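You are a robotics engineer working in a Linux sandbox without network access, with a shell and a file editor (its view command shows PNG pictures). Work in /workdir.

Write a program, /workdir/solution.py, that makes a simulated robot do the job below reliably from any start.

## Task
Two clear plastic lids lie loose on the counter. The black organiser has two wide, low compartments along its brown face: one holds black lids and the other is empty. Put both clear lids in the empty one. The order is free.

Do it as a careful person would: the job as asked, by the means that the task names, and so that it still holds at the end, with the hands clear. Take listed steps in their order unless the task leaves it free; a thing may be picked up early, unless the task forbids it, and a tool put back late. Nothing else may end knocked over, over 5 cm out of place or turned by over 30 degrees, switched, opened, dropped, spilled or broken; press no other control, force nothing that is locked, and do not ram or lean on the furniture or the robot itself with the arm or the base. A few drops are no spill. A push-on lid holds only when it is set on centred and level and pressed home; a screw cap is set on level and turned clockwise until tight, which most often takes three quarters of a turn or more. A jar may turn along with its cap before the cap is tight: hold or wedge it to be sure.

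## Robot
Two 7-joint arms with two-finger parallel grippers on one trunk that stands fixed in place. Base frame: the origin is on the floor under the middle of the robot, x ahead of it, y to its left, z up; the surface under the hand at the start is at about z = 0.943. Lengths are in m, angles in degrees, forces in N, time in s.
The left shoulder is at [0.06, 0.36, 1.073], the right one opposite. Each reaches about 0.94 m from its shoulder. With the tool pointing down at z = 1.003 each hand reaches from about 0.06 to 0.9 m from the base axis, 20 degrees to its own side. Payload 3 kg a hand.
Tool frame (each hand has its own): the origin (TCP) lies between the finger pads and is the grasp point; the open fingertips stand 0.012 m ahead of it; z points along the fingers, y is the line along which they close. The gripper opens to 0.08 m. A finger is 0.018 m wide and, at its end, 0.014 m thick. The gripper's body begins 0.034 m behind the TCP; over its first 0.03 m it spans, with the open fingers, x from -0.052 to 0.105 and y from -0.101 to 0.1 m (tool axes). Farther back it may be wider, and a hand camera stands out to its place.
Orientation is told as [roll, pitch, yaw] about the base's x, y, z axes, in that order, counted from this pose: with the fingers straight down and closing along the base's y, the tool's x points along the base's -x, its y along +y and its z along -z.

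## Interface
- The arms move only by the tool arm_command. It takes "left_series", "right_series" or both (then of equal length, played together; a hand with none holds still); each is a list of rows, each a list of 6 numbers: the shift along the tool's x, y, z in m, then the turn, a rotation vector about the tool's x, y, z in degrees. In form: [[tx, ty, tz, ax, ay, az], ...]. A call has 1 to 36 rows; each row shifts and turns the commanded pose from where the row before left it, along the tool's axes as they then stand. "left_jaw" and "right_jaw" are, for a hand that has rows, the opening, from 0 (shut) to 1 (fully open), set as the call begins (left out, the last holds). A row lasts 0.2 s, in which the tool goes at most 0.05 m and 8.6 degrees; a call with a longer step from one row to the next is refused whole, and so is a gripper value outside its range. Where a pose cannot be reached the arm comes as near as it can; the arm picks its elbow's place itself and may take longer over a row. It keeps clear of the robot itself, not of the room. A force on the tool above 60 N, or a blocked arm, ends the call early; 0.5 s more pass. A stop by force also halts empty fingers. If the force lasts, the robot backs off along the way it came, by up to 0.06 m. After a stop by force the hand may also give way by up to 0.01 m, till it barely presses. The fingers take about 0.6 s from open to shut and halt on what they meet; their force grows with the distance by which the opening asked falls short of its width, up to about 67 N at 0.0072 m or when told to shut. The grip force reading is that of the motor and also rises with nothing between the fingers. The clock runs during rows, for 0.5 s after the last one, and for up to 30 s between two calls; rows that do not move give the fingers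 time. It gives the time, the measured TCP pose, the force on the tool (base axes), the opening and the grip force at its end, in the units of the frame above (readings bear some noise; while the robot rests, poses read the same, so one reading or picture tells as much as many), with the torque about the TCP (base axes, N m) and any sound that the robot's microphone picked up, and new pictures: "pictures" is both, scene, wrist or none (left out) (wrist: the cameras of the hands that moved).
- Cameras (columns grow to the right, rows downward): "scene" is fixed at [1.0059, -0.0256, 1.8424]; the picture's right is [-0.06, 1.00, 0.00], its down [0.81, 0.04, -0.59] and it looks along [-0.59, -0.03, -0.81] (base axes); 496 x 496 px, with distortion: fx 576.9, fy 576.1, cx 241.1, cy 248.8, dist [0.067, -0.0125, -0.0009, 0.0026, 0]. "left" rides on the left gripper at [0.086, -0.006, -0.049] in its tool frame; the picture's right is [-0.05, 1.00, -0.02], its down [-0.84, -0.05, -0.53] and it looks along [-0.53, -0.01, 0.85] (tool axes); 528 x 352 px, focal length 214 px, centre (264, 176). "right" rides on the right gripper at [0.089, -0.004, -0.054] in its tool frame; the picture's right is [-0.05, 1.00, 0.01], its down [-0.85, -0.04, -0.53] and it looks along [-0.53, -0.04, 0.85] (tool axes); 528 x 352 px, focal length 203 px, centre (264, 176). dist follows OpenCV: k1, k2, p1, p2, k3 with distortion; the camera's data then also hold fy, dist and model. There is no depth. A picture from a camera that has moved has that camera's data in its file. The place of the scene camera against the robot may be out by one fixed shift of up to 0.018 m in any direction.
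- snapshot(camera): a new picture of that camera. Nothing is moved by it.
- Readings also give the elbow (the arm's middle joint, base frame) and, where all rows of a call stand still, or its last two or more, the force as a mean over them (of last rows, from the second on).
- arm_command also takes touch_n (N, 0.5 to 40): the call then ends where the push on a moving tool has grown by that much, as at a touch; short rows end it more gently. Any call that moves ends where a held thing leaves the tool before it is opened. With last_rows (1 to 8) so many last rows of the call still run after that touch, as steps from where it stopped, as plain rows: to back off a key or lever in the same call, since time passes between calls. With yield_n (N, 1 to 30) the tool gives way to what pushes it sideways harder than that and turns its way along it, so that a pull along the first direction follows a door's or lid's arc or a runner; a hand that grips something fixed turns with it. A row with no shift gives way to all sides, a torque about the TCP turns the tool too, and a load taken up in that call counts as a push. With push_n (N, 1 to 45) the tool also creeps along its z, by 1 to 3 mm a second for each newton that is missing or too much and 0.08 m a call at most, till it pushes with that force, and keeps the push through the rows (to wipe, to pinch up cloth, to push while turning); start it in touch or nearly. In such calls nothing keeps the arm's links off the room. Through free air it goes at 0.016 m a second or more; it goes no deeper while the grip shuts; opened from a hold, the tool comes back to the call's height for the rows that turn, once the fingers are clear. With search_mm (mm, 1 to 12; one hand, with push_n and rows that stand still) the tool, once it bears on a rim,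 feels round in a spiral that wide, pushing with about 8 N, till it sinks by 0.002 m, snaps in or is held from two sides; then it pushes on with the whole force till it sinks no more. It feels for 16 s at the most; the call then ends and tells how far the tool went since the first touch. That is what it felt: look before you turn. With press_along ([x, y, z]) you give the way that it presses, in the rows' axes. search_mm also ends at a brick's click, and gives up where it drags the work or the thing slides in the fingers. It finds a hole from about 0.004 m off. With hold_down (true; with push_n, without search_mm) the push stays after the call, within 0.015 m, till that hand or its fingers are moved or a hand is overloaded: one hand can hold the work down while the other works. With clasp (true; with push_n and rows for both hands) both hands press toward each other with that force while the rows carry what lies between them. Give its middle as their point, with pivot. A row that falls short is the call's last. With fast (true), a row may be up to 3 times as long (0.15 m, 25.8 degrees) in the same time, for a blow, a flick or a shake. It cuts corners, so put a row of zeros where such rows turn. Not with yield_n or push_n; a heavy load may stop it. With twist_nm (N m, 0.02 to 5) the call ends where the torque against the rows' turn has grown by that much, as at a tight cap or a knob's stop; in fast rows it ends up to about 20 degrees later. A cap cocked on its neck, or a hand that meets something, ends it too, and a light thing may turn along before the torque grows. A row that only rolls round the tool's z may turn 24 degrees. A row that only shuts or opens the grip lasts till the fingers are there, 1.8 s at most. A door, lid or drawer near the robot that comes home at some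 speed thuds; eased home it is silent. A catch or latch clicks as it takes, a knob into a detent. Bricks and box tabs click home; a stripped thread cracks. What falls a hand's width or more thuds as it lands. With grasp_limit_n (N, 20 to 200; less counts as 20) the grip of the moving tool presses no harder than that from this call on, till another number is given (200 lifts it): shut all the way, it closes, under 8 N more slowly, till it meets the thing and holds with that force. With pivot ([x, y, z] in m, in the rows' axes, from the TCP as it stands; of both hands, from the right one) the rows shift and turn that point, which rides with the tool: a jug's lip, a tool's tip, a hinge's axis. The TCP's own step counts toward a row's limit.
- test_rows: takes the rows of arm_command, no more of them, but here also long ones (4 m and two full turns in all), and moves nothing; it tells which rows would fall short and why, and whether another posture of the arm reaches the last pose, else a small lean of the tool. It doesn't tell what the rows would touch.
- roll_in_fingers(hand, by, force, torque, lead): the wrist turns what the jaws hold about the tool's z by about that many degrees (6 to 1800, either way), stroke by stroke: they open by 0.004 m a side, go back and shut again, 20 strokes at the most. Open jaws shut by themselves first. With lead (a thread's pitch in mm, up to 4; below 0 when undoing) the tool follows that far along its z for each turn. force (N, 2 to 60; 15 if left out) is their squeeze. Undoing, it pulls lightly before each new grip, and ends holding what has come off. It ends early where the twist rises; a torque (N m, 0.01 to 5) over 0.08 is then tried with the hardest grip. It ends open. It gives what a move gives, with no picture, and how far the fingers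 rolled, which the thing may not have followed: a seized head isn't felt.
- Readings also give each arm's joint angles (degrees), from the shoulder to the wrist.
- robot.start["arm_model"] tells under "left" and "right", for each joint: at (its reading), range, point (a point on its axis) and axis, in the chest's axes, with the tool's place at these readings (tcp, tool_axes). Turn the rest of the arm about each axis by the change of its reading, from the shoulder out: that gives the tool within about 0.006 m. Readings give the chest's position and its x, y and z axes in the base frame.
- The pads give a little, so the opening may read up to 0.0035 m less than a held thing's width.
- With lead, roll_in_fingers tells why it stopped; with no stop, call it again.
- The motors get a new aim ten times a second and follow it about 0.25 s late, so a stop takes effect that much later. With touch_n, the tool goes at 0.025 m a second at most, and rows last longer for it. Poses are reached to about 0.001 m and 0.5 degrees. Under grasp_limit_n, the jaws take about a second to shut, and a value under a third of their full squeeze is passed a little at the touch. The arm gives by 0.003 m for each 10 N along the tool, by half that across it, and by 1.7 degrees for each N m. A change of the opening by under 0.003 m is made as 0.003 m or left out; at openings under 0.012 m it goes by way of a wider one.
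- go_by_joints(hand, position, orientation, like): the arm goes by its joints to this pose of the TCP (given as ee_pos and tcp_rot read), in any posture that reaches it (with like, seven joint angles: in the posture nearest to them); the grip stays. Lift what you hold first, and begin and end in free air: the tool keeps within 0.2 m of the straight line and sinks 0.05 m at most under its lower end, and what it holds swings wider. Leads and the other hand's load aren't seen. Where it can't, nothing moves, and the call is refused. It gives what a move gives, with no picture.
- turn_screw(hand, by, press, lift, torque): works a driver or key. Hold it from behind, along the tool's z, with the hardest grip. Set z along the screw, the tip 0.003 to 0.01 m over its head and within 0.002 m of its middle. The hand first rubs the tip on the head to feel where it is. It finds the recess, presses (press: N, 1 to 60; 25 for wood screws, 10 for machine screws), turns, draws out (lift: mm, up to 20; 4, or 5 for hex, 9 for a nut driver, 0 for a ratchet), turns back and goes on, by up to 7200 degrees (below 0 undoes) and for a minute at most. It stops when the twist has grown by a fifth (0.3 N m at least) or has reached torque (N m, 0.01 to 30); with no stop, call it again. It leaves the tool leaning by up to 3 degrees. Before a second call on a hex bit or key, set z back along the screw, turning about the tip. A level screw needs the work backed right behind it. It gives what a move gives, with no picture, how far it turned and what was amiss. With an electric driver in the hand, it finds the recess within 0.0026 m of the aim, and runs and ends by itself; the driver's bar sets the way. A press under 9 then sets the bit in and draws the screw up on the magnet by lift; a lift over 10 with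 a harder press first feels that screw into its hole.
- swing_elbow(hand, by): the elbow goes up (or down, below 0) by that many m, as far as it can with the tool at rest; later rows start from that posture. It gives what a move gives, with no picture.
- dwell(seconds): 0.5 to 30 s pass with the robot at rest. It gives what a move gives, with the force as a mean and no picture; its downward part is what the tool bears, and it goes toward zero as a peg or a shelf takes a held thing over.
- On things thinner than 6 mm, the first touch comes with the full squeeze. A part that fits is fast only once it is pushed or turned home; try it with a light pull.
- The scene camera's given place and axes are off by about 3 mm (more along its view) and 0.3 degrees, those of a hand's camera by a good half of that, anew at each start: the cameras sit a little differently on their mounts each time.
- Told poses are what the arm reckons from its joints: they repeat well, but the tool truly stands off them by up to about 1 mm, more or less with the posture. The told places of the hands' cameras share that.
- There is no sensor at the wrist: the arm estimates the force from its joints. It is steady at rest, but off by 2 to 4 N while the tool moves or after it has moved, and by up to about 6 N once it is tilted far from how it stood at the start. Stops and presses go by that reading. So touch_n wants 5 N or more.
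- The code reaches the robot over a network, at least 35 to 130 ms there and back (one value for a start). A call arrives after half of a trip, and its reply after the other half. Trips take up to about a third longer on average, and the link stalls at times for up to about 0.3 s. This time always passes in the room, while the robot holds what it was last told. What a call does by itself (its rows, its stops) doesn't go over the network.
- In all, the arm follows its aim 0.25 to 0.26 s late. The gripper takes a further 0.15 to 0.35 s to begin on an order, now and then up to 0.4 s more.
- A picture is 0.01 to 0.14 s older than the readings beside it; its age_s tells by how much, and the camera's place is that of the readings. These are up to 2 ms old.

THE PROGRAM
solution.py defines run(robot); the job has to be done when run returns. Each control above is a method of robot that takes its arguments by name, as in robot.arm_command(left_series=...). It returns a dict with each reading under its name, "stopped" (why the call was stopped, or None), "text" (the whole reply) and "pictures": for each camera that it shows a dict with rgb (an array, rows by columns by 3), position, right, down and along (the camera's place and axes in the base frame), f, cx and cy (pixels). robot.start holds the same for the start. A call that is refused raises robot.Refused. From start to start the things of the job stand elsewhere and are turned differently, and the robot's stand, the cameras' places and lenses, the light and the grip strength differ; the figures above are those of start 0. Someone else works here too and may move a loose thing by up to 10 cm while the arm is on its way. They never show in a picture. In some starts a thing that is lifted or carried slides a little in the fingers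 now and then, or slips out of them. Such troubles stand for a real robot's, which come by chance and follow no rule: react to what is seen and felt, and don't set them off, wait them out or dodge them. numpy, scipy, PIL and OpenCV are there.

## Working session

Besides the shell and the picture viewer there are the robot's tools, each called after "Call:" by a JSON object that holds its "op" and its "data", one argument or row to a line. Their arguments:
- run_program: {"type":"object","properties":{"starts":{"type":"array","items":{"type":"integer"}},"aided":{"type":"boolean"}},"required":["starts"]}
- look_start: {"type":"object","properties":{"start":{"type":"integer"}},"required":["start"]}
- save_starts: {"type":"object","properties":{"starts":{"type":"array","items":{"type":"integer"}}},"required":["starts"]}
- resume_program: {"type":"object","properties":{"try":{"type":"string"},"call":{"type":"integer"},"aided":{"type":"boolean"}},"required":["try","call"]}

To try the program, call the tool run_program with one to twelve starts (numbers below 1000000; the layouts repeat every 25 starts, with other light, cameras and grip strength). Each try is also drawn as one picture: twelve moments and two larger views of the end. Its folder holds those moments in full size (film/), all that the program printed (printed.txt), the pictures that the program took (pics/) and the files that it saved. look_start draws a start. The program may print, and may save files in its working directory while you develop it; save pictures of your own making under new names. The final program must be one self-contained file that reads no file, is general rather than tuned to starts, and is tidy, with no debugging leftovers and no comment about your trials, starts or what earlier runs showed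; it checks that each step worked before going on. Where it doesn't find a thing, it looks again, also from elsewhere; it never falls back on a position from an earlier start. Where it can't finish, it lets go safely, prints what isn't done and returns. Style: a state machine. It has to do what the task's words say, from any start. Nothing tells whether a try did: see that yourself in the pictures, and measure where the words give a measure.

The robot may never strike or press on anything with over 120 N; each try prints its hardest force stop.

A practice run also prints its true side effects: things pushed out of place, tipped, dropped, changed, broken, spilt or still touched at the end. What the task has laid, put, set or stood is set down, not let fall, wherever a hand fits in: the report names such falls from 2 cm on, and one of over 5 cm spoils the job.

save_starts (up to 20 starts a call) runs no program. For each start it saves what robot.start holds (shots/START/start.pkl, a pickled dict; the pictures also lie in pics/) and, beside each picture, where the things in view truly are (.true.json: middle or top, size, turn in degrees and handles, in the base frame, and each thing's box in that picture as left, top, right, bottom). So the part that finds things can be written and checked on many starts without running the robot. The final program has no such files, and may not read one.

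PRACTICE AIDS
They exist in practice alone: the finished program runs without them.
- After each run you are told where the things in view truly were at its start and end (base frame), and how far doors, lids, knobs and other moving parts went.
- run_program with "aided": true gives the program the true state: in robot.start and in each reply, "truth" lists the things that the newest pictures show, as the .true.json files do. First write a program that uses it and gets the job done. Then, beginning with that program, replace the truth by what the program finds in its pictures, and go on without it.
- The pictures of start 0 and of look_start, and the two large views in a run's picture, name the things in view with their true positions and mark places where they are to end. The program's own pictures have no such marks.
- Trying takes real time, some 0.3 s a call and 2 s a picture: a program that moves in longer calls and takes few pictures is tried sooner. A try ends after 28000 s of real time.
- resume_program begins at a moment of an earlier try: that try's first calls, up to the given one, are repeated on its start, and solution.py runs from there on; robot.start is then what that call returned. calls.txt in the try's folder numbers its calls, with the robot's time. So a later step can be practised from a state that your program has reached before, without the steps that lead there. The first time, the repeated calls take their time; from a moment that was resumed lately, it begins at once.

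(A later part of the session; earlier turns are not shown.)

```bash
cd /workdir && cp main.py solution.py && cp main.py m6.py && wc -l solution.py && awk 'length>120' solution.py | wc -l && (python3 -m pyflakes solution.py 2>&1 || true) && sed -n 1,420p solution.py
```

```text
1214 solution.py
0
python3.13: No module named pyflakes
"""Puts the two clear lids into the empty front compartment of the black organiser.

A lid is wider than the gripper opens. So it is slid until it overhangs the counter's edge,
pinched there by its faces, stood in the compartment against the front wall, and eased flat
with a fingertip through the notch in that wall. Lengths are in m and angles in degrees.
"""
import heapq
import itertools
from collections import namedtuple
from functools import cached_property

import cv2
import numpy as np
from scipy.spatial.transform import Rotation

SIDE = {"left": 1, "right": -1}
UP = np.array([0.0, 0.0, 1.0])
DOWN = np.diag([-1.0, 1.0, -1.0])       # tool axes with the fingers straight down
FULL_OPENING = 0.08
FINGERTIP = 0.012                       # ahead of the TCP
FINGER_HALF_WIDTH = 0.009
LONGEST_STRETCH = 0.712                 # shoulder to wrist
TOUCH_N = 8
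CAMERA_ERROR = 0.009                    # a larger difference from a picture is taken for real
ROUGH_COUNTER_Z = 0.943                 # only the middle of the search for the real height

LID_COUNT = 2
LID_RADIUS = 0.0485
LID_HEIGHT = 0.019
LID_RINGS = ((0.0485, 0.001), (0.0439, 0.0065), (0.0394, 0.012), (0.0315, 0.019), (0.0112, 0.0185))
LID_SEEN = 0.24                         # least ring score that counts as a lid
LID_STILL_THERE = 0.14                  # the same, where one was seen just before
LID_DISTINCT = 0.45                     # the same, against the black of the compartment
EDGE_INSET = 0.010                      # of an overhanging lid's centre
PINCH_RADIUS = 0.027                    # from the TCP to the centre of a held lid
PINCH_HEIGHT = 0.017                    # of the TCP over the rim of a held lid
PINCH_OPENING = 0.052
HELD_WIDTH = (0.0015, 0.0065)

FACE_HALF_WIDTH = 0.134
FACE_HEIGHT = 0.056
NOTCH_HEIGHT = 0.0385
BAY_OFFSET = 0.067                      # from the middle of the face to that of a compartment
WALL = 0.004
CARRYING = 62                           # slope of a lid on its way
STEEP, SHALLOW = 51, 38                 # slope of a lid stood on the floor, or on another lid
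FLATTEST = 44                           # slope at which a nudging hand still clears the counter


# ---------------------------------------------------------------- geometry

def turn(axis, angle):
    return Rotation.from_euler(axis, angle, degrees=True).as_matrix()


def unit(vectors):
    return vectors / (np.linalg.norm(vectors, axis=-1, keepdims=True) + 1e-12)


def apart(a, b):
    """Distance as seen from above."""
    return np.linalg.norm((a - b)[..., :2], axis=-1)


def grid(*axes):
    return np.stack(np.meshgrid(*axes, indexing="ij"), -1).reshape(-1, len(axes)).astype(float)


def search(score, start, spans, steps, rounds=3):
    """Maximises score(rows of parameters) on ever finer grids; gives the best row and its score."""
    best, spans, steps = (np.array(a, float) for a in (start, spans, steps))
    for _ in range(rounds):
        counts = np.round(spans / steps)
        rows = best + grid(*[np.arange(-n, n + 1) * step for n, step in zip(counts, steps)])
        scores = np.concatenate([score(rows[i:i + 1000]) for i in range(0, len(rows), 1000)])
        best, spans, steps = rows[scores.argmax()], np.minimum(spans, steps), steps / 2
    return best, float(scores.max())


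def peaks(scores, points, count, spacing):
    """The best (score, point) pairs of a map that keep a spacing from each other."""
    scores, found = scores.copy(), []
    for _ in range(count):
        at = np.unravel_index(scores.argmax(), scores.shape)
        found.append((float(scores[at]), points[at]))
        scores[apart(points, points[at]) < spacing] = -1
    return found


def outline(segments, count=6):
    """Points, tangents and outward normals along (start, end, outward) segments."""
    start, end, outward = (np.array(part, float) for part in zip(*segments))
    return (np.linspace(start, end, count, axis=1).reshape(-1, 3),
            np.repeat(unit(end - start), count, 0), np.repeat(outward, count, 0))


class Frame:
    """A level frame on the counter: u away from the robot, v to its left, h up."""

    def __init__(self, origin, yaw):
        self.origin, self.yaw, self.axes = np.array(origin, float), yaw, turn("z", yaw)
        self.ahead = self.axes[:, 0]

    def world(self, local):
        return self.origin + np.asarray(local) @ self.axes.T

    def local(self, world):
        return (world - self.origin) @ self.axes


def tool_pose(reply, hand):
    return np.array(reply[hand + "_ee_pos"], float), turn("xyz", reply[hand + "_tcp_rot"]) @ DOWN


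def pinch_axes(hand, yaw, slope):
    """Tool axes that close on a lid's faces, with the camera on the hand's own side."""
    side = SIDE[hand]
    return turn("z", yaw) @ turn("y", slope) @ np.array([[0, 0, 1.0], [side, 0, 0], [0, side, 0]])


def held_foot(hand):
    """The far end of a held lid's rim, in tool axes."""
    return np.array([0, -SIDE[hand] * PINCH_HEIGHT, PINCH_RADIUS + LID_RADIUS - 0.001])


def stretch(hand, position, axes):
    """The distance from shoulder to wrist that a tool pose asks for."""
    reach = position - 0.207 * axes[:, 2] - [0.06, 0.36 * SIDE[hand], 1.073]
    along = reach @ axes[:, 2]
    return np.hypot(along, np.sqrt(max(reach @ reach - along ** 2, 0)) - 0.088)


# ---------------------------------------------------------------- pictures

def slopes(image, floor):
    """The gradient, scaled so that strong and weak edges count alike."""
    gx, gy = cv2.Sobel(image, -1, 1, 0) / 8, cv2.Sobel(image, -1, 0, 1) / 8
    return np.dstack([gx, gy]) / (cv2.dilate(np.hypot(gx, gy), np.ones((7, 7))) + floor)[..., None]


def ridges(image):
    """Thin bright lines: strength (0 to 1) times cos and sin of twice their normal's angle."""
    cos = cv2.Sobel(image, -1, 0, 2, ksize=1) - cv2.Sobel(image, -1, 2, 0, ksize=1)
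    sin = -cv2.Sobel(image, -1, 1, 1) / 2
    size = np.hypot(cos, sin)
    return np.dstack([cos, sin]) / np.hypot(size, 3 * np.median(size) + 0.01)[..., None]


def sample(image, pixels):
    return cv2.remap(image, pixels, None, cv2.INTER_LINEAR)


class View:
    """A picture of a hand's camera; shift corrects the camera's place, in tool axes."""

    def __init__(self, reply, hand, shift):
        picture = reply["pictures"][hand]
        self.tcp, self.tool = tool_pose(reply, hand)
        self.origin = picture["position"] + self.tool @ shift
        self.axes = np.array([picture["right"], picture["down"], picture["along"]])
        self.focal, self.centre = picture["f"], np.array([picture["cx"], picture["cy"]]) - 0.5
        self.rgb = cv2.GaussianBlur(np.asarray(picture["rgb"], np.float32), (0, 0), 1.0)
        self.half_opening = reply[hand + "_grip_width"] / 2

    def project(self, points):
        local = (points - self.origin) @ self.axes.T
        pixels = self.focal * local[..., :2] / np.maximum(local[..., 2:], 0.005) + self.centre
        return pixels.astype(np.float32)

    @cached_property
    def clear(self):
        """1 where the fingers do not hide the room."""
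        mask = np.ones(self.rgb.shape[:2], np.float32)
        profile = ((-0.002, 0.012), (0.017, 0.012), (-0.002, -0.04), (0.033, -0.04))
        for side in (1, -1):
            corners = np.array([[x, side * (self.half_opening + y), z]
                                for x in (-0.012, 0.012) for y, z in profile])
            pixels = self.project(self.tcp + corners @ self.tool.T)
            cv2.fillConvexPoly(mask, cv2.convexHull(pixels.astype(np.int32)), 0)
        return mask

    @cached_property
    def tones(self):
        """Colours relative to the counter's."""
        colours = self.rgb[:220:3, ::3].reshape(-1, 3)
        light = colours.sum(1)
        return self.rgb / (np.median(colours[light >= 0.5 * np.percentile(light, 90)], 0) + 1)

    @cached_property
    def grey(self):
        return self.tones.mean(2)

    @cached_property
    def brown(self):
        red, blue = self.tones[..., 0], self.tones[..., 2]
        return np.clip((red - blue) / (red + 0.25) / 0.3, 0, 1) * self.clear

    @cached_property
    def black(self):
        return np.clip((0.5 - self.tones.max(2)) / 0.25, 0, 1) * self.clear

    @cached_property
    def off_brown(self):
        return slopes(self.tones[..., 2] - self.tones[..., 0], 0.015) * self.clear[..., None]

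    @cached_property
    def off_dark(self):
        return slopes(self.rgb.mean(2), 1.5)

    @cached_property
    def bright_lines(self):
        return ridges(self.rgb @ np.float32([0.2, 0.3, 0.5]))

    @cached_property
    def broad_lines(self):
        """The bright lines, widened for a coarse search."""
        grey = self.rgb.mean(2)
        crests = self.bright_lines * (grey > cv2.GaussianBlur(grey, (0, 0), 1.5))[..., None]
        return cv2.GaussianBlur(crests, (0, 0), 1.6)

    @cached_property
    def pale_lines(self):
        """Lines that are less yellow than their surroundings, as clear plastic is on the counter."""
        return ridges(self.rgb @ np.float32([-0.45, -0.25, 1]))

    @cached_property
    def texture(self):
        return cv2.GaussianBlur((self.bright_lines ** 2).sum(2), (0, 0), 1.5)

    def line_score(self, layer, points, tangents):
        """How well each row of model points follows the lines of a layer."""
        pixels = self.project(points)
        tx, ty = np.moveaxis(unit(self.project(points + 0.001 * tangents) - pixels), -1, 0)
        ridge, seen = sample(getattr(self, layer), pixels), sample(self.clear, pixels)
        match = ridge[..., 0] * (ty * ty - tx * tx) - 2 * ridge[..., 1] * tx * ty
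        return (match * seen).mean(1) / np.maximum(seen.mean(1), 0.65)

    def edge_score(self, gradient, points, tangents, outward):
        """How well the gradient points outward at each model point."""
        pixels = self.project(points)
        normal = unit(self.project(points + 0.001 * tangents) - pixels)[..., ::-1] * [1, -1]
        normal *= np.sign(((self.project(points + 0.001 * outward) - pixels) * normal).sum(-1))[..., None]
        return (cv2.remap(gradient, pixels, None, cv2.INTER_CUBIC) * normal).sum(-1)


def agreed(views, layer, points):
    """The least value of a layer over the nearest views of each point; glare drops out of it."""
    values, ranges = [], []
    for view in views:
        pixels = view.project(points)
        seen = sample(view.clear, pixels) > 0.99
        values.append(np.where(seen, sample(getattr(view, layer), pixels), np.nan))
        ranges.append(np.where(seen, apart(points, view.origin), np.inf))
    nearest = np.argsort(ranges, 0)[:3]
    return np.nan_to_num(np.fmin.reduce(np.take_along_axis(np.array(values), nearest, 0)))


def camera_shift(views):
    """The error in a camera's told place, from where the open finger pads appear."""
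    segments = []
    for side in (1, -1):
        inner, middle, outer = (side * (views[0].half_opening + y) for y in (0.0025, 0.007, 0.0088))
        segments += [([0.0088, outer, -0.005], [0.0088, outer, 0.006], [0, side, 0]),
                     ([0.0088, inner, 0.0076], [0.0088, middle, 0.0076], [0, 0, 1]),
                     ([-0.0088, inner, -0.0067], [-0.0088, middle, -0.0067], [-1, 0, 0])]
    points, tangents, outward = outline(segments)

    def pad_fit(view, shifts):
        """Edges count only with the dark pad just inside them, not the grey finger."""
        model, out = view.tcp + (points - shifts[:, None]) @ view.tool.T, outward @ view.tool.T
        dark = np.clip((0.55 - sample(view.grey, view.project(model - 0.0015 * out))) / 0.2, 0, 1)
        return (dark * view.edge_score(view.off_dark, model, tangents @ view.tool.T, out)).mean(1)

    def score(shifts):
        return np.mean([pad_fit(view, shifts) for view in views], 0) - 1000 * (shifts ** 2).sum(1)

    shift, fit = search(score, [0, 0, 0], [0.007] * 3, [0.0007] * 3)
    return shift if fit > 0.4 else np.zeros(3)


# ---------------------------------------------------------------- finding things

def face_outline():
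    half, top = FACE_HALF_WIDTH, FACE_HEIGHT
    segments = [([0, -0.025, top], [0, 0.025, top], UP)]
    for side in (1, -1):
        notch = side * BAY_OFFSET
        segments += [([0, side * 0.005, 0], [0, side * 0.06, 0], -UP),
                     ([0, side * 0.07, 0], [0, side * 0.128, 0], -UP),
                     ([0, side * half, 0.005], [0, side * half, 0.05], [0, side, 0]),
                     ([0, side * 0.105, top], [0, side * 0.13, top], UP),
                     ([0, notch - 0.024, NOTCH_HEIGHT], [0, notch + 0.024, NOTCH_HEIGHT], UP)]
        segments += [([0, notch + k * 0.029, 0.042], [0, notch + k * 0.032, 0.053], [0, -k, 0]) for k in (1, -1)]
    return outline(segments, 5)


def yawed(points, poses):
    """Model points turned by each (x, y, z, yaw) row."""
    return points @ turn("z", poses[:, 3:]).transpose(0, 2, 1)


def refit_organiser(views, guess, height_span=0.0):
    """The frame at the foot of the brown face, near a guess; None if the face is not there."""
    points, tangents, outward = face_outline()

    def score(poses):
        model = yawed(points, poses) + poses[:, None, :3], yawed(tangents, poses), yawed(outward, poses)
        seen = np.mean([sample(view.clear, view.project(model[0])).mean(1) for view in views], 0)
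        return np.mean([view.edge_score(view.off_brown, *model).mean(1) for view in views], 0) / np.maximum(seen, 0.5)

    span = 0.012 + height_span / 2
    pose, fit = search(score, [*guess.origin, guess.yaw], [span, span, height_span, 6], [0.003, 0.004, 0.003, 1.5], 4)
    return Frame(pose[:3], pose[3]) if fit > 0.35 else None


def find_organiser(views, height, height_span=0.0):
    """Searches the counter for a brown face with black behind it and neither around it."""
    across = np.linspace(-0.12, 0.12, 7)
    parts = (grid([0], across, [0.012, 0.03]), grid([0.04, 0.09], across, [0.05]),
             np.vstack([grid([-0.025], across, [0]), grid([0], [-0.16, 0.16], [0, 0.02, 0.04])]))

    def score(poses):
        face, inside, around = (yawed(part, poses) + poses[:, None, :3] for part in parts)
        return np.mean([sample(view.brown, view.project(face)).mean(1)
                        * sample(view.black, view.project(inside)).mean(1)
                        * (1 - sample(np.maximum(view.brown, view.black), view.project(around)).mean(1))
                        for view in views], 0)

    pose, _ = search(score, [0.72, 0, height, 0], [0.3, 0.4, 0, 48], [0.015, 0.02, 1, 8])
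    return refit_organiser(views, Frame(pose[:3], pose[3]), height_span)


def find_empty_side(views, organiser):
    """1 if the left compartment is the empty one, -1 if the right one is, None if unclear."""
    detail = {1: [], -1: []}
    for view, side in itertools.product(views, detail):
        column = grid(np.linspace(0.035, 0.095, 9), side * np.linspace(0.045, 0.095, 9), [0.06, 0.08, 0.1])
        pixels = view.project(organiser.world(column)[None])
        contrast = sample(abs(view.grey - cv2.GaussianBlur(view.grey, (0, 0), 2.5)), pixels)
        detail[side].extend(contrast[sample(view.clear, pixels) > 0.99])
    if not (detail[1] and detail[-1]):
        return None
    ratio = np.log((np.median(detail[-1]) + 1e-4) / (np.median(detail[1]) + 1e-4))
    return int(np.sign(ratio)) if abs(ratio) > 0.25 else None


def find_edge(views, height):
    """The counter's edge: the farthest long line that runs across in front of the robot."""
    places, yaws, ys = np.arange(0.16, 0.52, 0.002), np.arange(-16, 16.1, 0.5), np.linspace(-0.35, 0.35, 60)
    lines = grid(places, yaws)
    points = np.stack(np.broadcast_arrays(lines[:, :1] - np.tan(np.radians(lines[:, 1:])) * ys, ys, height), -1)
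    contrast = 0
    for view in views:
        near, far = view.project(points - [0.003, 0, 0]), view.project(points + [0.003, 0, 0])
        seen = sample(view.clear, near) * sample(view.clear, far) > 0.99
        tones = np.log(view.tones + 0.1)
        contrast += np.median(abs(sample(tones, near) - sample(tones, far)).mean(2) * seen, 1) / len(views)
    contrast = contrast.reshape(len(places), -1)
    best = contrast.max(1)
    for i in reversed(range(len(places))):
        if best[i] > 0.11 and best[i] == best[max(i - 3, 0):i + 4].max():
            return Frame([places[i], 0, height], yaws[contrast[i].argmax()])
    return None


def disc_scores(texture, cell):
    """High where a lid-sized disc is full of lines and its surroundings are plain."""
    steps = np.arange(-round(0.066 / cell), round(0.066 / cell) + 1) * cell
    radius, sector = np.hypot(steps[:, None], steps), np.arctan2(steps[:, None], steps) * 4 // np.pi % 8

    def means(band):
        masks = [band & (sector == i) for i in range(8)]
        return np.sort([cv2.filter2D(texture, -1, m / m.sum(), borderType=cv2.BORDER_CONSTANT) for m in masks], 0)

    inside, outside = means((radius > 0.01) & (radius < LID_RADIUS)), means((radius > 0.055) & (radius < 0.066))
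    return (inside[0] + inside.mean(0)) / 2 - outside[:6].mean(0)


Lid = namedtuple("Lid", "place upturned score")       # the place is that of its middle, on the ground


def ring_model(upturned, count=48):
    """Points and tangents of the bright rings of a lid that lies on its rim, or on its dome."""
    angles = np.arange(count) * 2 * np.pi / count
    cos, sin = np.cos(angles), np.sin(angles)
    rings = [np.c_[r * cos, r * sin, np.full(count, LID_HEIGHT - h if upturned else h)] for r, h in LID_RINGS]
    return np.vstack(rings), np.tile(np.c_[-sin, cos, np.zeros(count)], (len(rings), 1))


def fit_lid(views, guess, span, ways=(False, True), layer="pale_lines"):
    """The level lid that fits the pictures best near a guess."""
    def fit(upturned):
        points, tangents = ring_model(upturned)
        place, score = search(
            lambda places: np.mean([view.line_score(layer, places[:, None] + points, tangents) for view in views], 0),
            guess, [span, span, 0.0036], [step, step, np.clip(span / 6, step, 0.003)])
        return Lid(np.append(place[:2], guess[2]), upturned, score)

    step = 0.001 if min(np.linalg.norm(view.origin - guess) for view in views) < 0.3 else 0.002
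    return max(map(fit, ways), key=lambda lid: lid.score)


def find_lids_near(view, guess, span):
    """The lids that a close view shows around a guess, nearest first."""
    steps = np.arange(-span, span, 0.003)
    points = (guess + grid(steps, steps, [0])).reshape(len(steps), -1, 3)
    scores = disc_scores(agreed([view], "texture", points + 0.008 * UP), 0.003)
    lids = []
    for start in [guess] + [point for score, point in peaks(scores, points, 5, 0.02) if score > 0.1]:
        if not any(apart(start, lid.place) < 0.07 and lid.score > 2 * LID_SEEN for lid in lids):
            lids.append(fit_lid([view], start, 0.016))
    best = []
    for lid in sorted(lids, key=lambda lid: -lid.score):
        if lid.score > LID_SEEN and all(apart(lid.place, other.place) > 0.07 for other in best):
            best.append(lid)
    return sorted(best, key=lambda lid: apart(lid.place, guess))


def find_leaning(view, organiser, side):
    """(u, v, slope) of a lid that rests on a wall of the compartment, or None."""
```

```bash
cd /workdir && sed -n 420,830p solution.py
```

```text
    """(u, v, slope) of a lid that rests on a wall of the compartment, or None."""
    def slope(poses):
        return np.hypot(poses[..., 3], poses[..., 4])

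    def score(poses, layer="bright_lines", count=24):
        points, tangents = ring_model(False, count)
        tilts = Rotation.from_rotvec(np.c_[poses[:, 3:], np.zeros(len(poses))], degrees=True).as_matrix()
        axes = (organiser.axes @ tilts).transpose(0, 2, 1)
        middles = organiser.world(poses[:, :3] + LID_RADIUS * np.outer(np.sin(np.radians(slope(poses))), UP))
        return view.line_score(layer, middles[:, None] + points @ axes, tangents @ axes)

    def settle(pose):
        """Follows a promising fit until it improves no more."""
        steps, before = [0.002, 0.002, 0.002, 3, 3], LID_SEEN
        while True:
            pose, fit = search(score, pose, steps, steps)
            if fit < before + 0.02:
                return pose, fit
            before = fit

    def leans(poses):
        """Whether the rim reaches up to the notch, higher than that of a lid that lies on another."""
        return poses[..., 2] + 2 * LID_RADIUS * np.sin(np.radians(slope(poses))) > NOTCH_HEIGHT - 0.003

    # Each pose holds u, v, the height of the lid's foot, and its tilt about u and about v.
    poses = grid(np.arange(0.012, 0.085, 0.004), side * np.arange(0.017, 0.11, 0.004), [WALL, WALL + LID_HEIGHT],
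                 np.arange(-60, 61, 8), np.arange(-16, 65, 8))
    poses = poses[leans(poses) & (slope(poses) < 68)]
    rough = np.concatenate([score(part, "broad_lines", 12) for part in np.array_split(poses, 50)])
    fits = map(settle, poses[np.argsort(-rough)[:40]])
    pose, fit = max(((pose, fit * leans(pose)) for pose, fit in fits), key=lambda found: found[1])
    return (pose[0], pose[1], slope(pose)) if fit > LID_DISTINCT else None


def haze(view, place, backdrop):
    """How much the clear plastic at a place lightens the black behind it; each lid adds to it."""
    patch = grid(*[np.linspace(-0.025, 0.025, 15)] * 2, [0.012])[None]
    through, beside = (sample(view.grey, view.project(middle + patch)) for middle in (place, backdrop))
    return np.percentile(through, 25) - np.median(beside)


class CounterMap:
    """What the survey shows on the counter: likely lids, best first, and other clutter."""

    CELL = 0.003
    CORNER = np.array([-0.06, -0.75])

    def __init__(self, views, edge, organiser):
        self.edge = edge
        local = grid(np.arange(260), np.arange(500), [0]).reshape(260, 500, 3) * self.CELL + [*self.CORNER, 0]
        self.points = edge.world(local)
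        texture = agreed(views, "texture", self.points + 0.008 * UP)
        coloured = cv2.blur(agreed(views, "brown", self.points), (25, 25))
        self.open_counter = (local[..., 0] > 0) & (organiser_gap(organiser, self.points) > 0.035)
        scores = np.where(self.open_counter & (abs(self.points[..., 1]) < 0.55) & (self.points[..., 0] < 0.95),
                          disc_scores(texture, self.CELL) - coloured, -1)
        ranked = []
        for score, point in peaks(scores, self.points, 7, 0.08):
            if score > 0.1:
                nearest = sorted(views, key=lambda view: apart(view.origin, point))[:3]
                ranked.append((fit_lid(nearest, point, 0.01).score + 0.3 * score, point))
        self.candidates = [point for score, point in sorted(ranked, key=lambda entry: -entry[0]) if score > 0.19]
        marks = (cv2.GaussianBlur(texture, (0, 0), 2) > np.median(texture[self.open_counter]) + 0.08).astype(np.uint8)
        long_marks = cv2.morphologyEx(marks, cv2.MORPH_OPEN, np.ones((70, 1)))
        seams = cv2.morphologyEx(long_marks, cv2.MORPH_TOPHAT, np.ones((1, 18)))
        self.marks = marks > cv2.dilate(seams, np.ones((1, 7)))
        self.distance = None

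    def note_lids(self, lids):
        """Takes every mark that is not one of these lids for clutter."""
        clutter = self.marks & self.open_counter & (self.edge.local(self.points)[..., 0] > 0.035)
        for lid in lids:
            clutter &= apart(self.points, lid) > 0.07
        clutter = cv2.morphologyEx(clutter.astype(np.uint8), cv2.MORPH_OPEN, np.ones((5, 5)))
        self.distance = cv2.distanceTransform(1 - clutter, cv2.DIST_L2, 3) * self.CELL

    def clutter_gap(self, points):
        cells = ((self.edge.local(points)[..., :2] - self.CORNER) / self.CELL).astype(int)
        cells = np.clip(cells, 0, np.array(self.distance.shape) - 1)
        return self.distance[cells[..., 0], cells[..., 1]]


# ---------------------------------------------------------------- keeping clear, planning slides

def organiser_gap(organiser, points):
    """Level distance from the organiser's square footprint."""
    offset = abs(organiser.local(points)[..., :2] - [FACE_HALF_WIDTH, 0]) - FACE_HALF_WIDTH
    return np.linalg.norm(np.maximum(offset, 0), axis=-1)


def headroom(organiser, empty_side, points, margin):
    """Least height of the points over the organiser and its contents, all widened by a margin."""
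    u, v, h = np.moveaxis(organiser.local(points), -1, 0)
    top = np.where(u + margin > 0.15, 0.22, FACE_HEIGHT + 0.57 * np.maximum(u + margin, 0))
    on_stack = np.hypot(u - 0.06, v + 0.076 * empty_side) < 0.05 + margin
    top = np.where(on_stack, np.maximum(top, 0.106), top)
    return np.where(organiser_gap(organiser, points) < margin, h - top, 1).min()


def fingertips(opening):
    return grid([-FINGER_HALF_WIDTH, 0, FINGER_HALF_WIDTH],
                [side * (opening / 2 + y) for side in (1, -1) for y in (0, 0.007, 0.014)], [FINGERTIP])


HAND_BODY = np.vstack([
    grid([-0.02, 0.02], np.linspace(-0.101, 0.101, 13), [-0.034]),
    grid([-0.033, 0.033], np.linspace(-0.101, 0.101, 9), [-0.066]),
    grid([-0.053], np.linspace(-0.04, 0.04, 5), [-0.042]),
    grid([0.07, 0.11], [-0.028, 0, 0.028], [-0.045]),
    grid([-0.05, 0, 0.05], [-0.05, 0, 0.05], [-0.11])])

# Ways to stand behind a lid. The first cradles it between both fingers and steers it exactly;
# the others are for short moves out of tight or distant places.
Stance = namedtuple("Stance", "opening twist lean longest cost")
CRADLE = Stance(0.044, 0, 0, 0.5, 0.0)
STANCES = (CRADLE, Stance(0.044, 0, 18, 0.1, 0.3), Stance(0.072, 0, 20, 0.06, 0.6),
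           Stance(0.072, 180, -33, 0.1, 2.5),
           *(Stance(0.0, twist, lean, 0.035, 0.9) for twist in (90, -90, 45, -45) for lean in (0, 18)))


class Slide:
    """One straight push of a lid from start to end."""

    def __init__(self, stance, start, end):
        self.stance, self.start, self.end = stance, start, end
        self.way, self.length = unit(end - start), apart(end, start)
        self.heading = np.degrees(np.arctan2(-self.way[1], -self.way[0]))
        self.axes = turn("z", self.heading + stance.twist) @ turn("y", -stance.lean) @ DOWN
        self.tips = fingertips(stance.opening) @ self.axes.T
        along, across = self.tips @ self.way, self.tips @ np.cross(UP, self.way)
        meets = abs(across) < LID_RADIUS
        lead = (along[meets] + np.sqrt(LID_RADIUS ** 2 - across[meets] ** 2)).max() - 0.0006
        self.offset = (0.003 - self.tips[:, 2].min()) * UP - lead * self.way
        self.first, self.last = start + self.offset - 0.008 * self.way, end + self.offset

    def within_reach(self, hand):
        return all(stretch(hand, place, self.axes) < LONGEST_STRETCH - 0.004
                   for place in (self.first, self.first + 0.08 * UP, self.last))


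class SlidePlanner:
    """Best-first search for slides that bring a lid to one of the pinching places."""

    def __init__(self, counter, edge, organiser, empty_side, goals, barred):
        self.counter, self.edge, self.organiser, self.empty_side = counter, edge, organiser, empty_side
        self.goals, self.barred = goals, barred

    def cost(self, slide, others):
        """What a slide costs, or None if it would touch something."""
        yaw = abs(slide.heading + (slide.stance.twist if abs(slide.stance.twist) < 180 else 0))
        if yaw > 106 or not any(slide.within_reach(hand) for hand in SIDE):
            return None
        if any(slide.stance == b.stance and apart(slide.start, b.start) < 0.01 and slide.way @ b.way > 0.99
               for b in self.barred):
            return None
        shares = np.linspace(0, 1, int(slide.length / 0.02) + 2)[:, None]
        track = slide.start + shares * (slide.end - slide.start)
        tcps = (slide.first + shares * (slide.last - slide.first))[:, None]
        tips, body = tcps + slide.tips, tcps + HAND_BODY @ slide.axes.T
        for gaps in [organiser_gap(self.organiser, track)] + [apart(track, o) - LID_RADIUS for o in others]:
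            if gaps.min() < min(gaps[0] - 0.0005, LID_RADIUS + 0.015):
                return None
        if any(apart(tips, other).min() < LID_RADIUS + 0.006 for other in others):
            return None
        hand = np.concatenate([tips, body], 1)
        if headroom(self.organiser, self.empty_side, hand, 0.004) < 0.002:
            return None
        tight = headroom(self.organiser, self.empty_side, hand, 0.011) < 0.004
        crowding = max(0.05 - self.counter.clutter_gap(hand).min(), 0)
        return 1 + slide.length + slide.stance.cost + 1.5 * tight + 60 * crowding + 0.6 * (yaw / 90) ** 4

    def moves(self, place):
        """(slide, extra cost, whether it arrives) for the slides worth trying from a place."""
        for goal, extra in self.goals:
            if 0.002 < apart(place, goal) < 0.2:
                yield Slide(CRADLE, place, goal), extra, True
        inset = self.edge.local(place)[0]
        ends = [goal + 0.125 * self.edge.ahead for goal, _ in self.goals]
        ends += [place - length * turn("z", self.edge.yaw + heading)[:, 0]
                 for heading in range(-150, 151, 15) for length in (0.03, 0.055, 0.095, 0.18)]
        for end in ends:
            if self.edge.local(end)[0] > min(inset - 0.001, 0.12):
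                for stance in STANCES:
                    if 0.02 < apart(place, end) < stance.longest:
                        yield Slide(stance, place, end), 0, False

    def first_slide(self, lids):
        """The first slide of the cheapest way for any of the lids, or None."""
        order, visited = itertools.count(), set()
        queue = [(0, next(order), 0, i, lid, None, False) for i, lid in enumerate(lids)]
        while queue and len(visited) < 60:
            _, _, spent, i, place, first, arrived = heapq.heappop(queue)
            if arrived:
                return first
            cell = (i, *np.round(place[:2] / 0.025))
            if cell in visited:
                continue
            visited.add(cell)
            for slide, extra, arrives in self.moves(place):
                cost = self.cost(slide, lids[:i] + lids[i + 1:])
                if cost is not None:
                    total = spent + cost + extra
                    left = min(apart(slide.end, goal) for goal, _ in self.goals)
                    estimate = 0 if arrives else 1.2 + 2 * left + (left >= 0.2)
                    heapq.heappush(queue, (total + estimate, next(order), total, i, slide.end, first or slide, arrives))
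        return next((entry[5] for entry in sorted(queue) if entry[6]), None)


# ---------------------------------------------------------------- moving

class Interrupted(Exception):
    """A move was stopped or fell short."""


class Arm:
    """Moves one hand through poses of the base frame and keeps track of its commanded pose."""

    def __init__(self, robot, hand):
        self.robot, self.hand, self.side = robot, hand, SIDE[hand]
        self.reply, self.shift, self.parked = robot.start, np.zeros(3), False
        self.position, self.axes = tool_pose(robot.start, hand)

    @property
    def width(self):
        return self.reply[self.hand + "_grip_width"]

    def view(self):
        return View(self.reply, self.hand, self.shift)

    def rows(self, poses, step=0.04):
        rows, position, axes = [], self.position, self.axes
        for next_position, next_axes in poses:
            spin = Rotation.from_matrix(axes.T @ next_axes).as_rotvec(degrees=True)
            count = int(max(np.linalg.norm(next_position - position) / step, np.linalg.norm(spin) / 7)) + 1
            for i in range(count):
                now = axes @ Rotation.from_rotvec(spin * i / count, degrees=True).as_matrix()
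                rows.append((np.append(now.T @ (next_position - position), spin) / count).tolist())
            position, axes = next_position, next_axes
        return rows

    def arrive(self, reply, position, axes):
        """Notes where a move ended; True if that is where it was meant to."""
        self.reply, self.parked = reply, False
        self.position, self.axes = tool_pose(reply, self.hand)
        spin = Rotation.from_matrix(self.axes.T @ axes).as_rotvec()
        if reply["stopped"] or np.linalg.norm(position - self.position) > 0.005 or np.linalg.norm(spin) > 0.05:
            return False
        self.position += 0.6 * (position - self.position)
        self.axes = self.axes @ Rotation.from_rotvec(0.6 * spin).as_matrix()
        return True

    def attempt(self, poses, step=0.04, opening=None, rest=0, look=False, **options):
        """Goes through (position, axes) poses; True if it got to the last one."""
        rows = self.rows(poses, step) + [[0.0] * 6] * max(rest, look)
        if opening is not None:
            options[self.hand + "_jaw"] = opening / FULL_OPENING
        for i in range(0, len(rows), 36):
            if look and i + 36 >= len(rows):
                options["pictures"] = "wrist"
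            reply = self.robot.arm_command(**{self.hand + "_series": rows[i:i + 36]}, **options)
            if reply["stopped"]:
                break
        return self.arrive(reply, *poses[-1])

    def follow(self, poses, **options):
        if not self.attempt(poses, **options):
            raise Interrupted(self.reply["stopped"] or f"the {self.hand} hand fell short")

    def move(self, position, axes=None, **options):
        self.follow([(position, self.axes if axes is None else axes)], **options)

    def grip(self, opening, rest=4, **options):
        self.move(self.position, opening=opening, rest=rest, **options)

    def feel(self, position):
        """Moves gently toward a position; True if it touched something on the way."""
        self.attempt([(position, self.axes)], step=0.004, touch_n=TOUCH_N)
        return bool(self.reply["stopped"])

    def can_follow(self, poses):
        rows = []
        for (position, axes), (next_position, next_axes) in zip([(self.position, self.axes)] + poses, poses):
            spin = Rotation.from_matrix(axes.T @ next_axes).as_rotvec(degrees=True)
            rows.append(np.append(axes.T @ (next_position - position), spin).tolist())
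        return "fall short" not in self.robot.test_rows(**{self.hand + "_series": rows})["text"]

    def roll_over(self, angles=(180, -180)):
        """Rolls the hand half a turn about its fingers, by the first angle that the wrist allows."""
        for angle in angles:
            poses = [(self.position, self.axes @ turn("z", angle * share)) for share in (1 / 3, 2 / 3, 1)]
            if self.can_follow(poses):
                self.follow(poses)
                return angle
        raise Interrupted(f"the {self.hand} hand cannot roll over")

    def swing(self, position, axes, like):
        """Changes the arm's posture to the one nearest to the given joint angles."""
        reply = self.robot.go_by_joints(
            hand=self.hand, position=position.tolist(),
            orientation=Rotation.from_matrix(axes @ DOWN).as_euler("xyz", degrees=True).tolist(),
            like=like)
        if not self.arrive(reply, position, axes) and reply["stopped"]:
            raise Interrupted(reply["stopped"])


# ---------------------------------------------------------------- the job

UPRIGHT_POSTURE = [0, -20, 0, 110, 0, 90, 0]
LEVEL_POSTURE = [85, 10, 0, 140, -95, 88, 60]
SURVEY_POSES = ((0.55, 0.2, 0), (0.36, 0.16, 10), (0.37, 0.45, 10))      # x, y to the side, pitch
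SURVEY_SHIFTS = ((0, 0, 0), (0.04, 0.04, -0.03), (-0.04, -0.04, 0.03))
SURVEY_HEIGHT = ROUGH_COUNTER_Z + 0.34
PINCH_PLACES = (0.03, 0.06, 0.09)       # along the edge, away from the pinching arm's side
MOST_STEPS = 150
MOST_EMPTY_SURVEYS = 3
MOST_NUDGES = 4
MOST_BLIND_NUDGES = 2                   # a lid that leans edge-on to the camera may not show
MOST_SETBACKS = 4                       # for each lid

Placing = namedtuple("Placing", "position axes yaw strain")


class Job:
    """The state machine: each state is a method that returns the next one, or None at the end."""

    def __init__(self, robot):
        self.robot = robot
        self.arms = {hand: Arm(robot, hand) for hand in SIDE}
        self.arm = self.arms["left"]    # the one at work; the other is parked
        self.organiser = self.empty_side = self.edge = self.counter = None
        self.measured = False           # counter height and edge are confirmed by touch
        self.lids = []                  # seen on the counter from close by
        self.guesses = []               # places still to look at
        self.barred = []                # slides that the arms cannot make
        self.steered_to = None          # where the cradling fingers left a lid
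        self.doubted = None             # place at which a quick check did not show the lid
        self.way_back = None            # while a lid is held: poses that return it to the edge
        self.stowed = 0
        self.pile = None                # place of the lowest lid in the compartment
        self.pile_haze = 0.1
        self.leaning = None             # (u, v, slope) of a lid that leans in the compartment
        self.empty_surveys = self.nudges = self.setbacks = 0

    def run(self):
        state = self.survey
        for _ in range(MOST_STEPS):
            try:
                state = state()
            except (Interrupted, self.robot.Refused) as trouble:
                print(f"{state.__name__}: {trouble}")
                state = self.recover
            if state is None:
                break
        self.finish()

    # ------------------------------------------------------------ helpers

    @property
    def places(self):
        return [lid.place for lid in self.lids]

    def park(self, arm):
        if not arm.parked:
            x, y, pitch = SURVEY_POSES[-1]
            local = self.edge.local(arm.position)
            clear = self.edge.world([min(local[0], 0.15), local[1], 0.27])
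            arm.attempt(self.route(arm, clear, arm.axes), opening=FULL_OPENING)
            arm.swing(np.array([x, y * arm.side, SURVEY_HEIGHT]), turn("y", pitch) @ DOWN, UPRIGHT_POSTURE)
            arm.parked = True

    def use(self, hand):
        if self.arm.hand != hand:
            self.park(self.arm)
            self.arm = self.arms[hand]
        return self.arm

    def route(self, arm, position, axes):
        """Poses that lead up, across over everything on the counter, and down to a pose."""
        spin = Rotation.from_matrix(arm.axes.T @ axes).as_rotvec()
        if apart(arm.position, position) < 0.015 and np.linalg.norm(spin) < 0.1:
            return [(position, axes)]
        height, hand = self.edge.origin[2] + 0.14, np.vstack([HAND_BODY, fingertips(FULL_OPENING)])
        swept = np.array([np.append((arm.position + share * (position - arm.position))[:2], height)
                          + hand @ (arm.axes @ Rotation.from_rotvec(share * spin).as_matrix()).T
                          for share in np.linspace(0, 1, 20)])
        height += max(0.015 - headroom(self.organiser, self.empty_side, swept, 0.02), 0)
        return [(np.maximum(arm.position, [-9, -9, height]), arm.axes),
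                (np.maximum(position, [-9, -9, height]), axes), (position, axes)]

    def unwind(self, arm, axes):
        """Makes a large turn of the hand by the joints, at the parking place."""
        if Rotation.from_matrix(arm.axes.T @ axes).magnitude() > np.radians(125):
            self.park(arm)
            arm.swing(arm.position, axes, UPRIGHT_POSTURE)

    def hands_for(self, place):
        """Both hands, the better placed one first."""
        return sorted(SIDE, key=lambda hand: -SIDE[hand] * place[1] - 0.2 * (hand == self.arm.hand and place[0] < 0.6))

    def free_spots(self):
        """Two bare places on the counter, near the robot."""
        spots = self.edge.world(grid(np.arange(0.05, 0.2, 0.02), np.arange(-0.24, 0.25, 0.02), [0]))
        room = [np.full(len(spots), 0.15), organiser_gap(self.organiser, spots), self.counter.clutter_gap(spots)]
        room += [apart(spots, guess) for guess in self.guesses]
        return [spot for _, spot in peaks(np.min(room, 0) - 0.1 * apart(spots, self.edge.origin), spots, 2, 0.11)]

    def bay(self, u, h):
        """A point on the empty compartment's middle line."""
        return self.organiser.world([u, self.empty_side * BAY_OFFSET, h])

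    def standing_pose(self, hand, slope, floor, least_depth=0.0):
```

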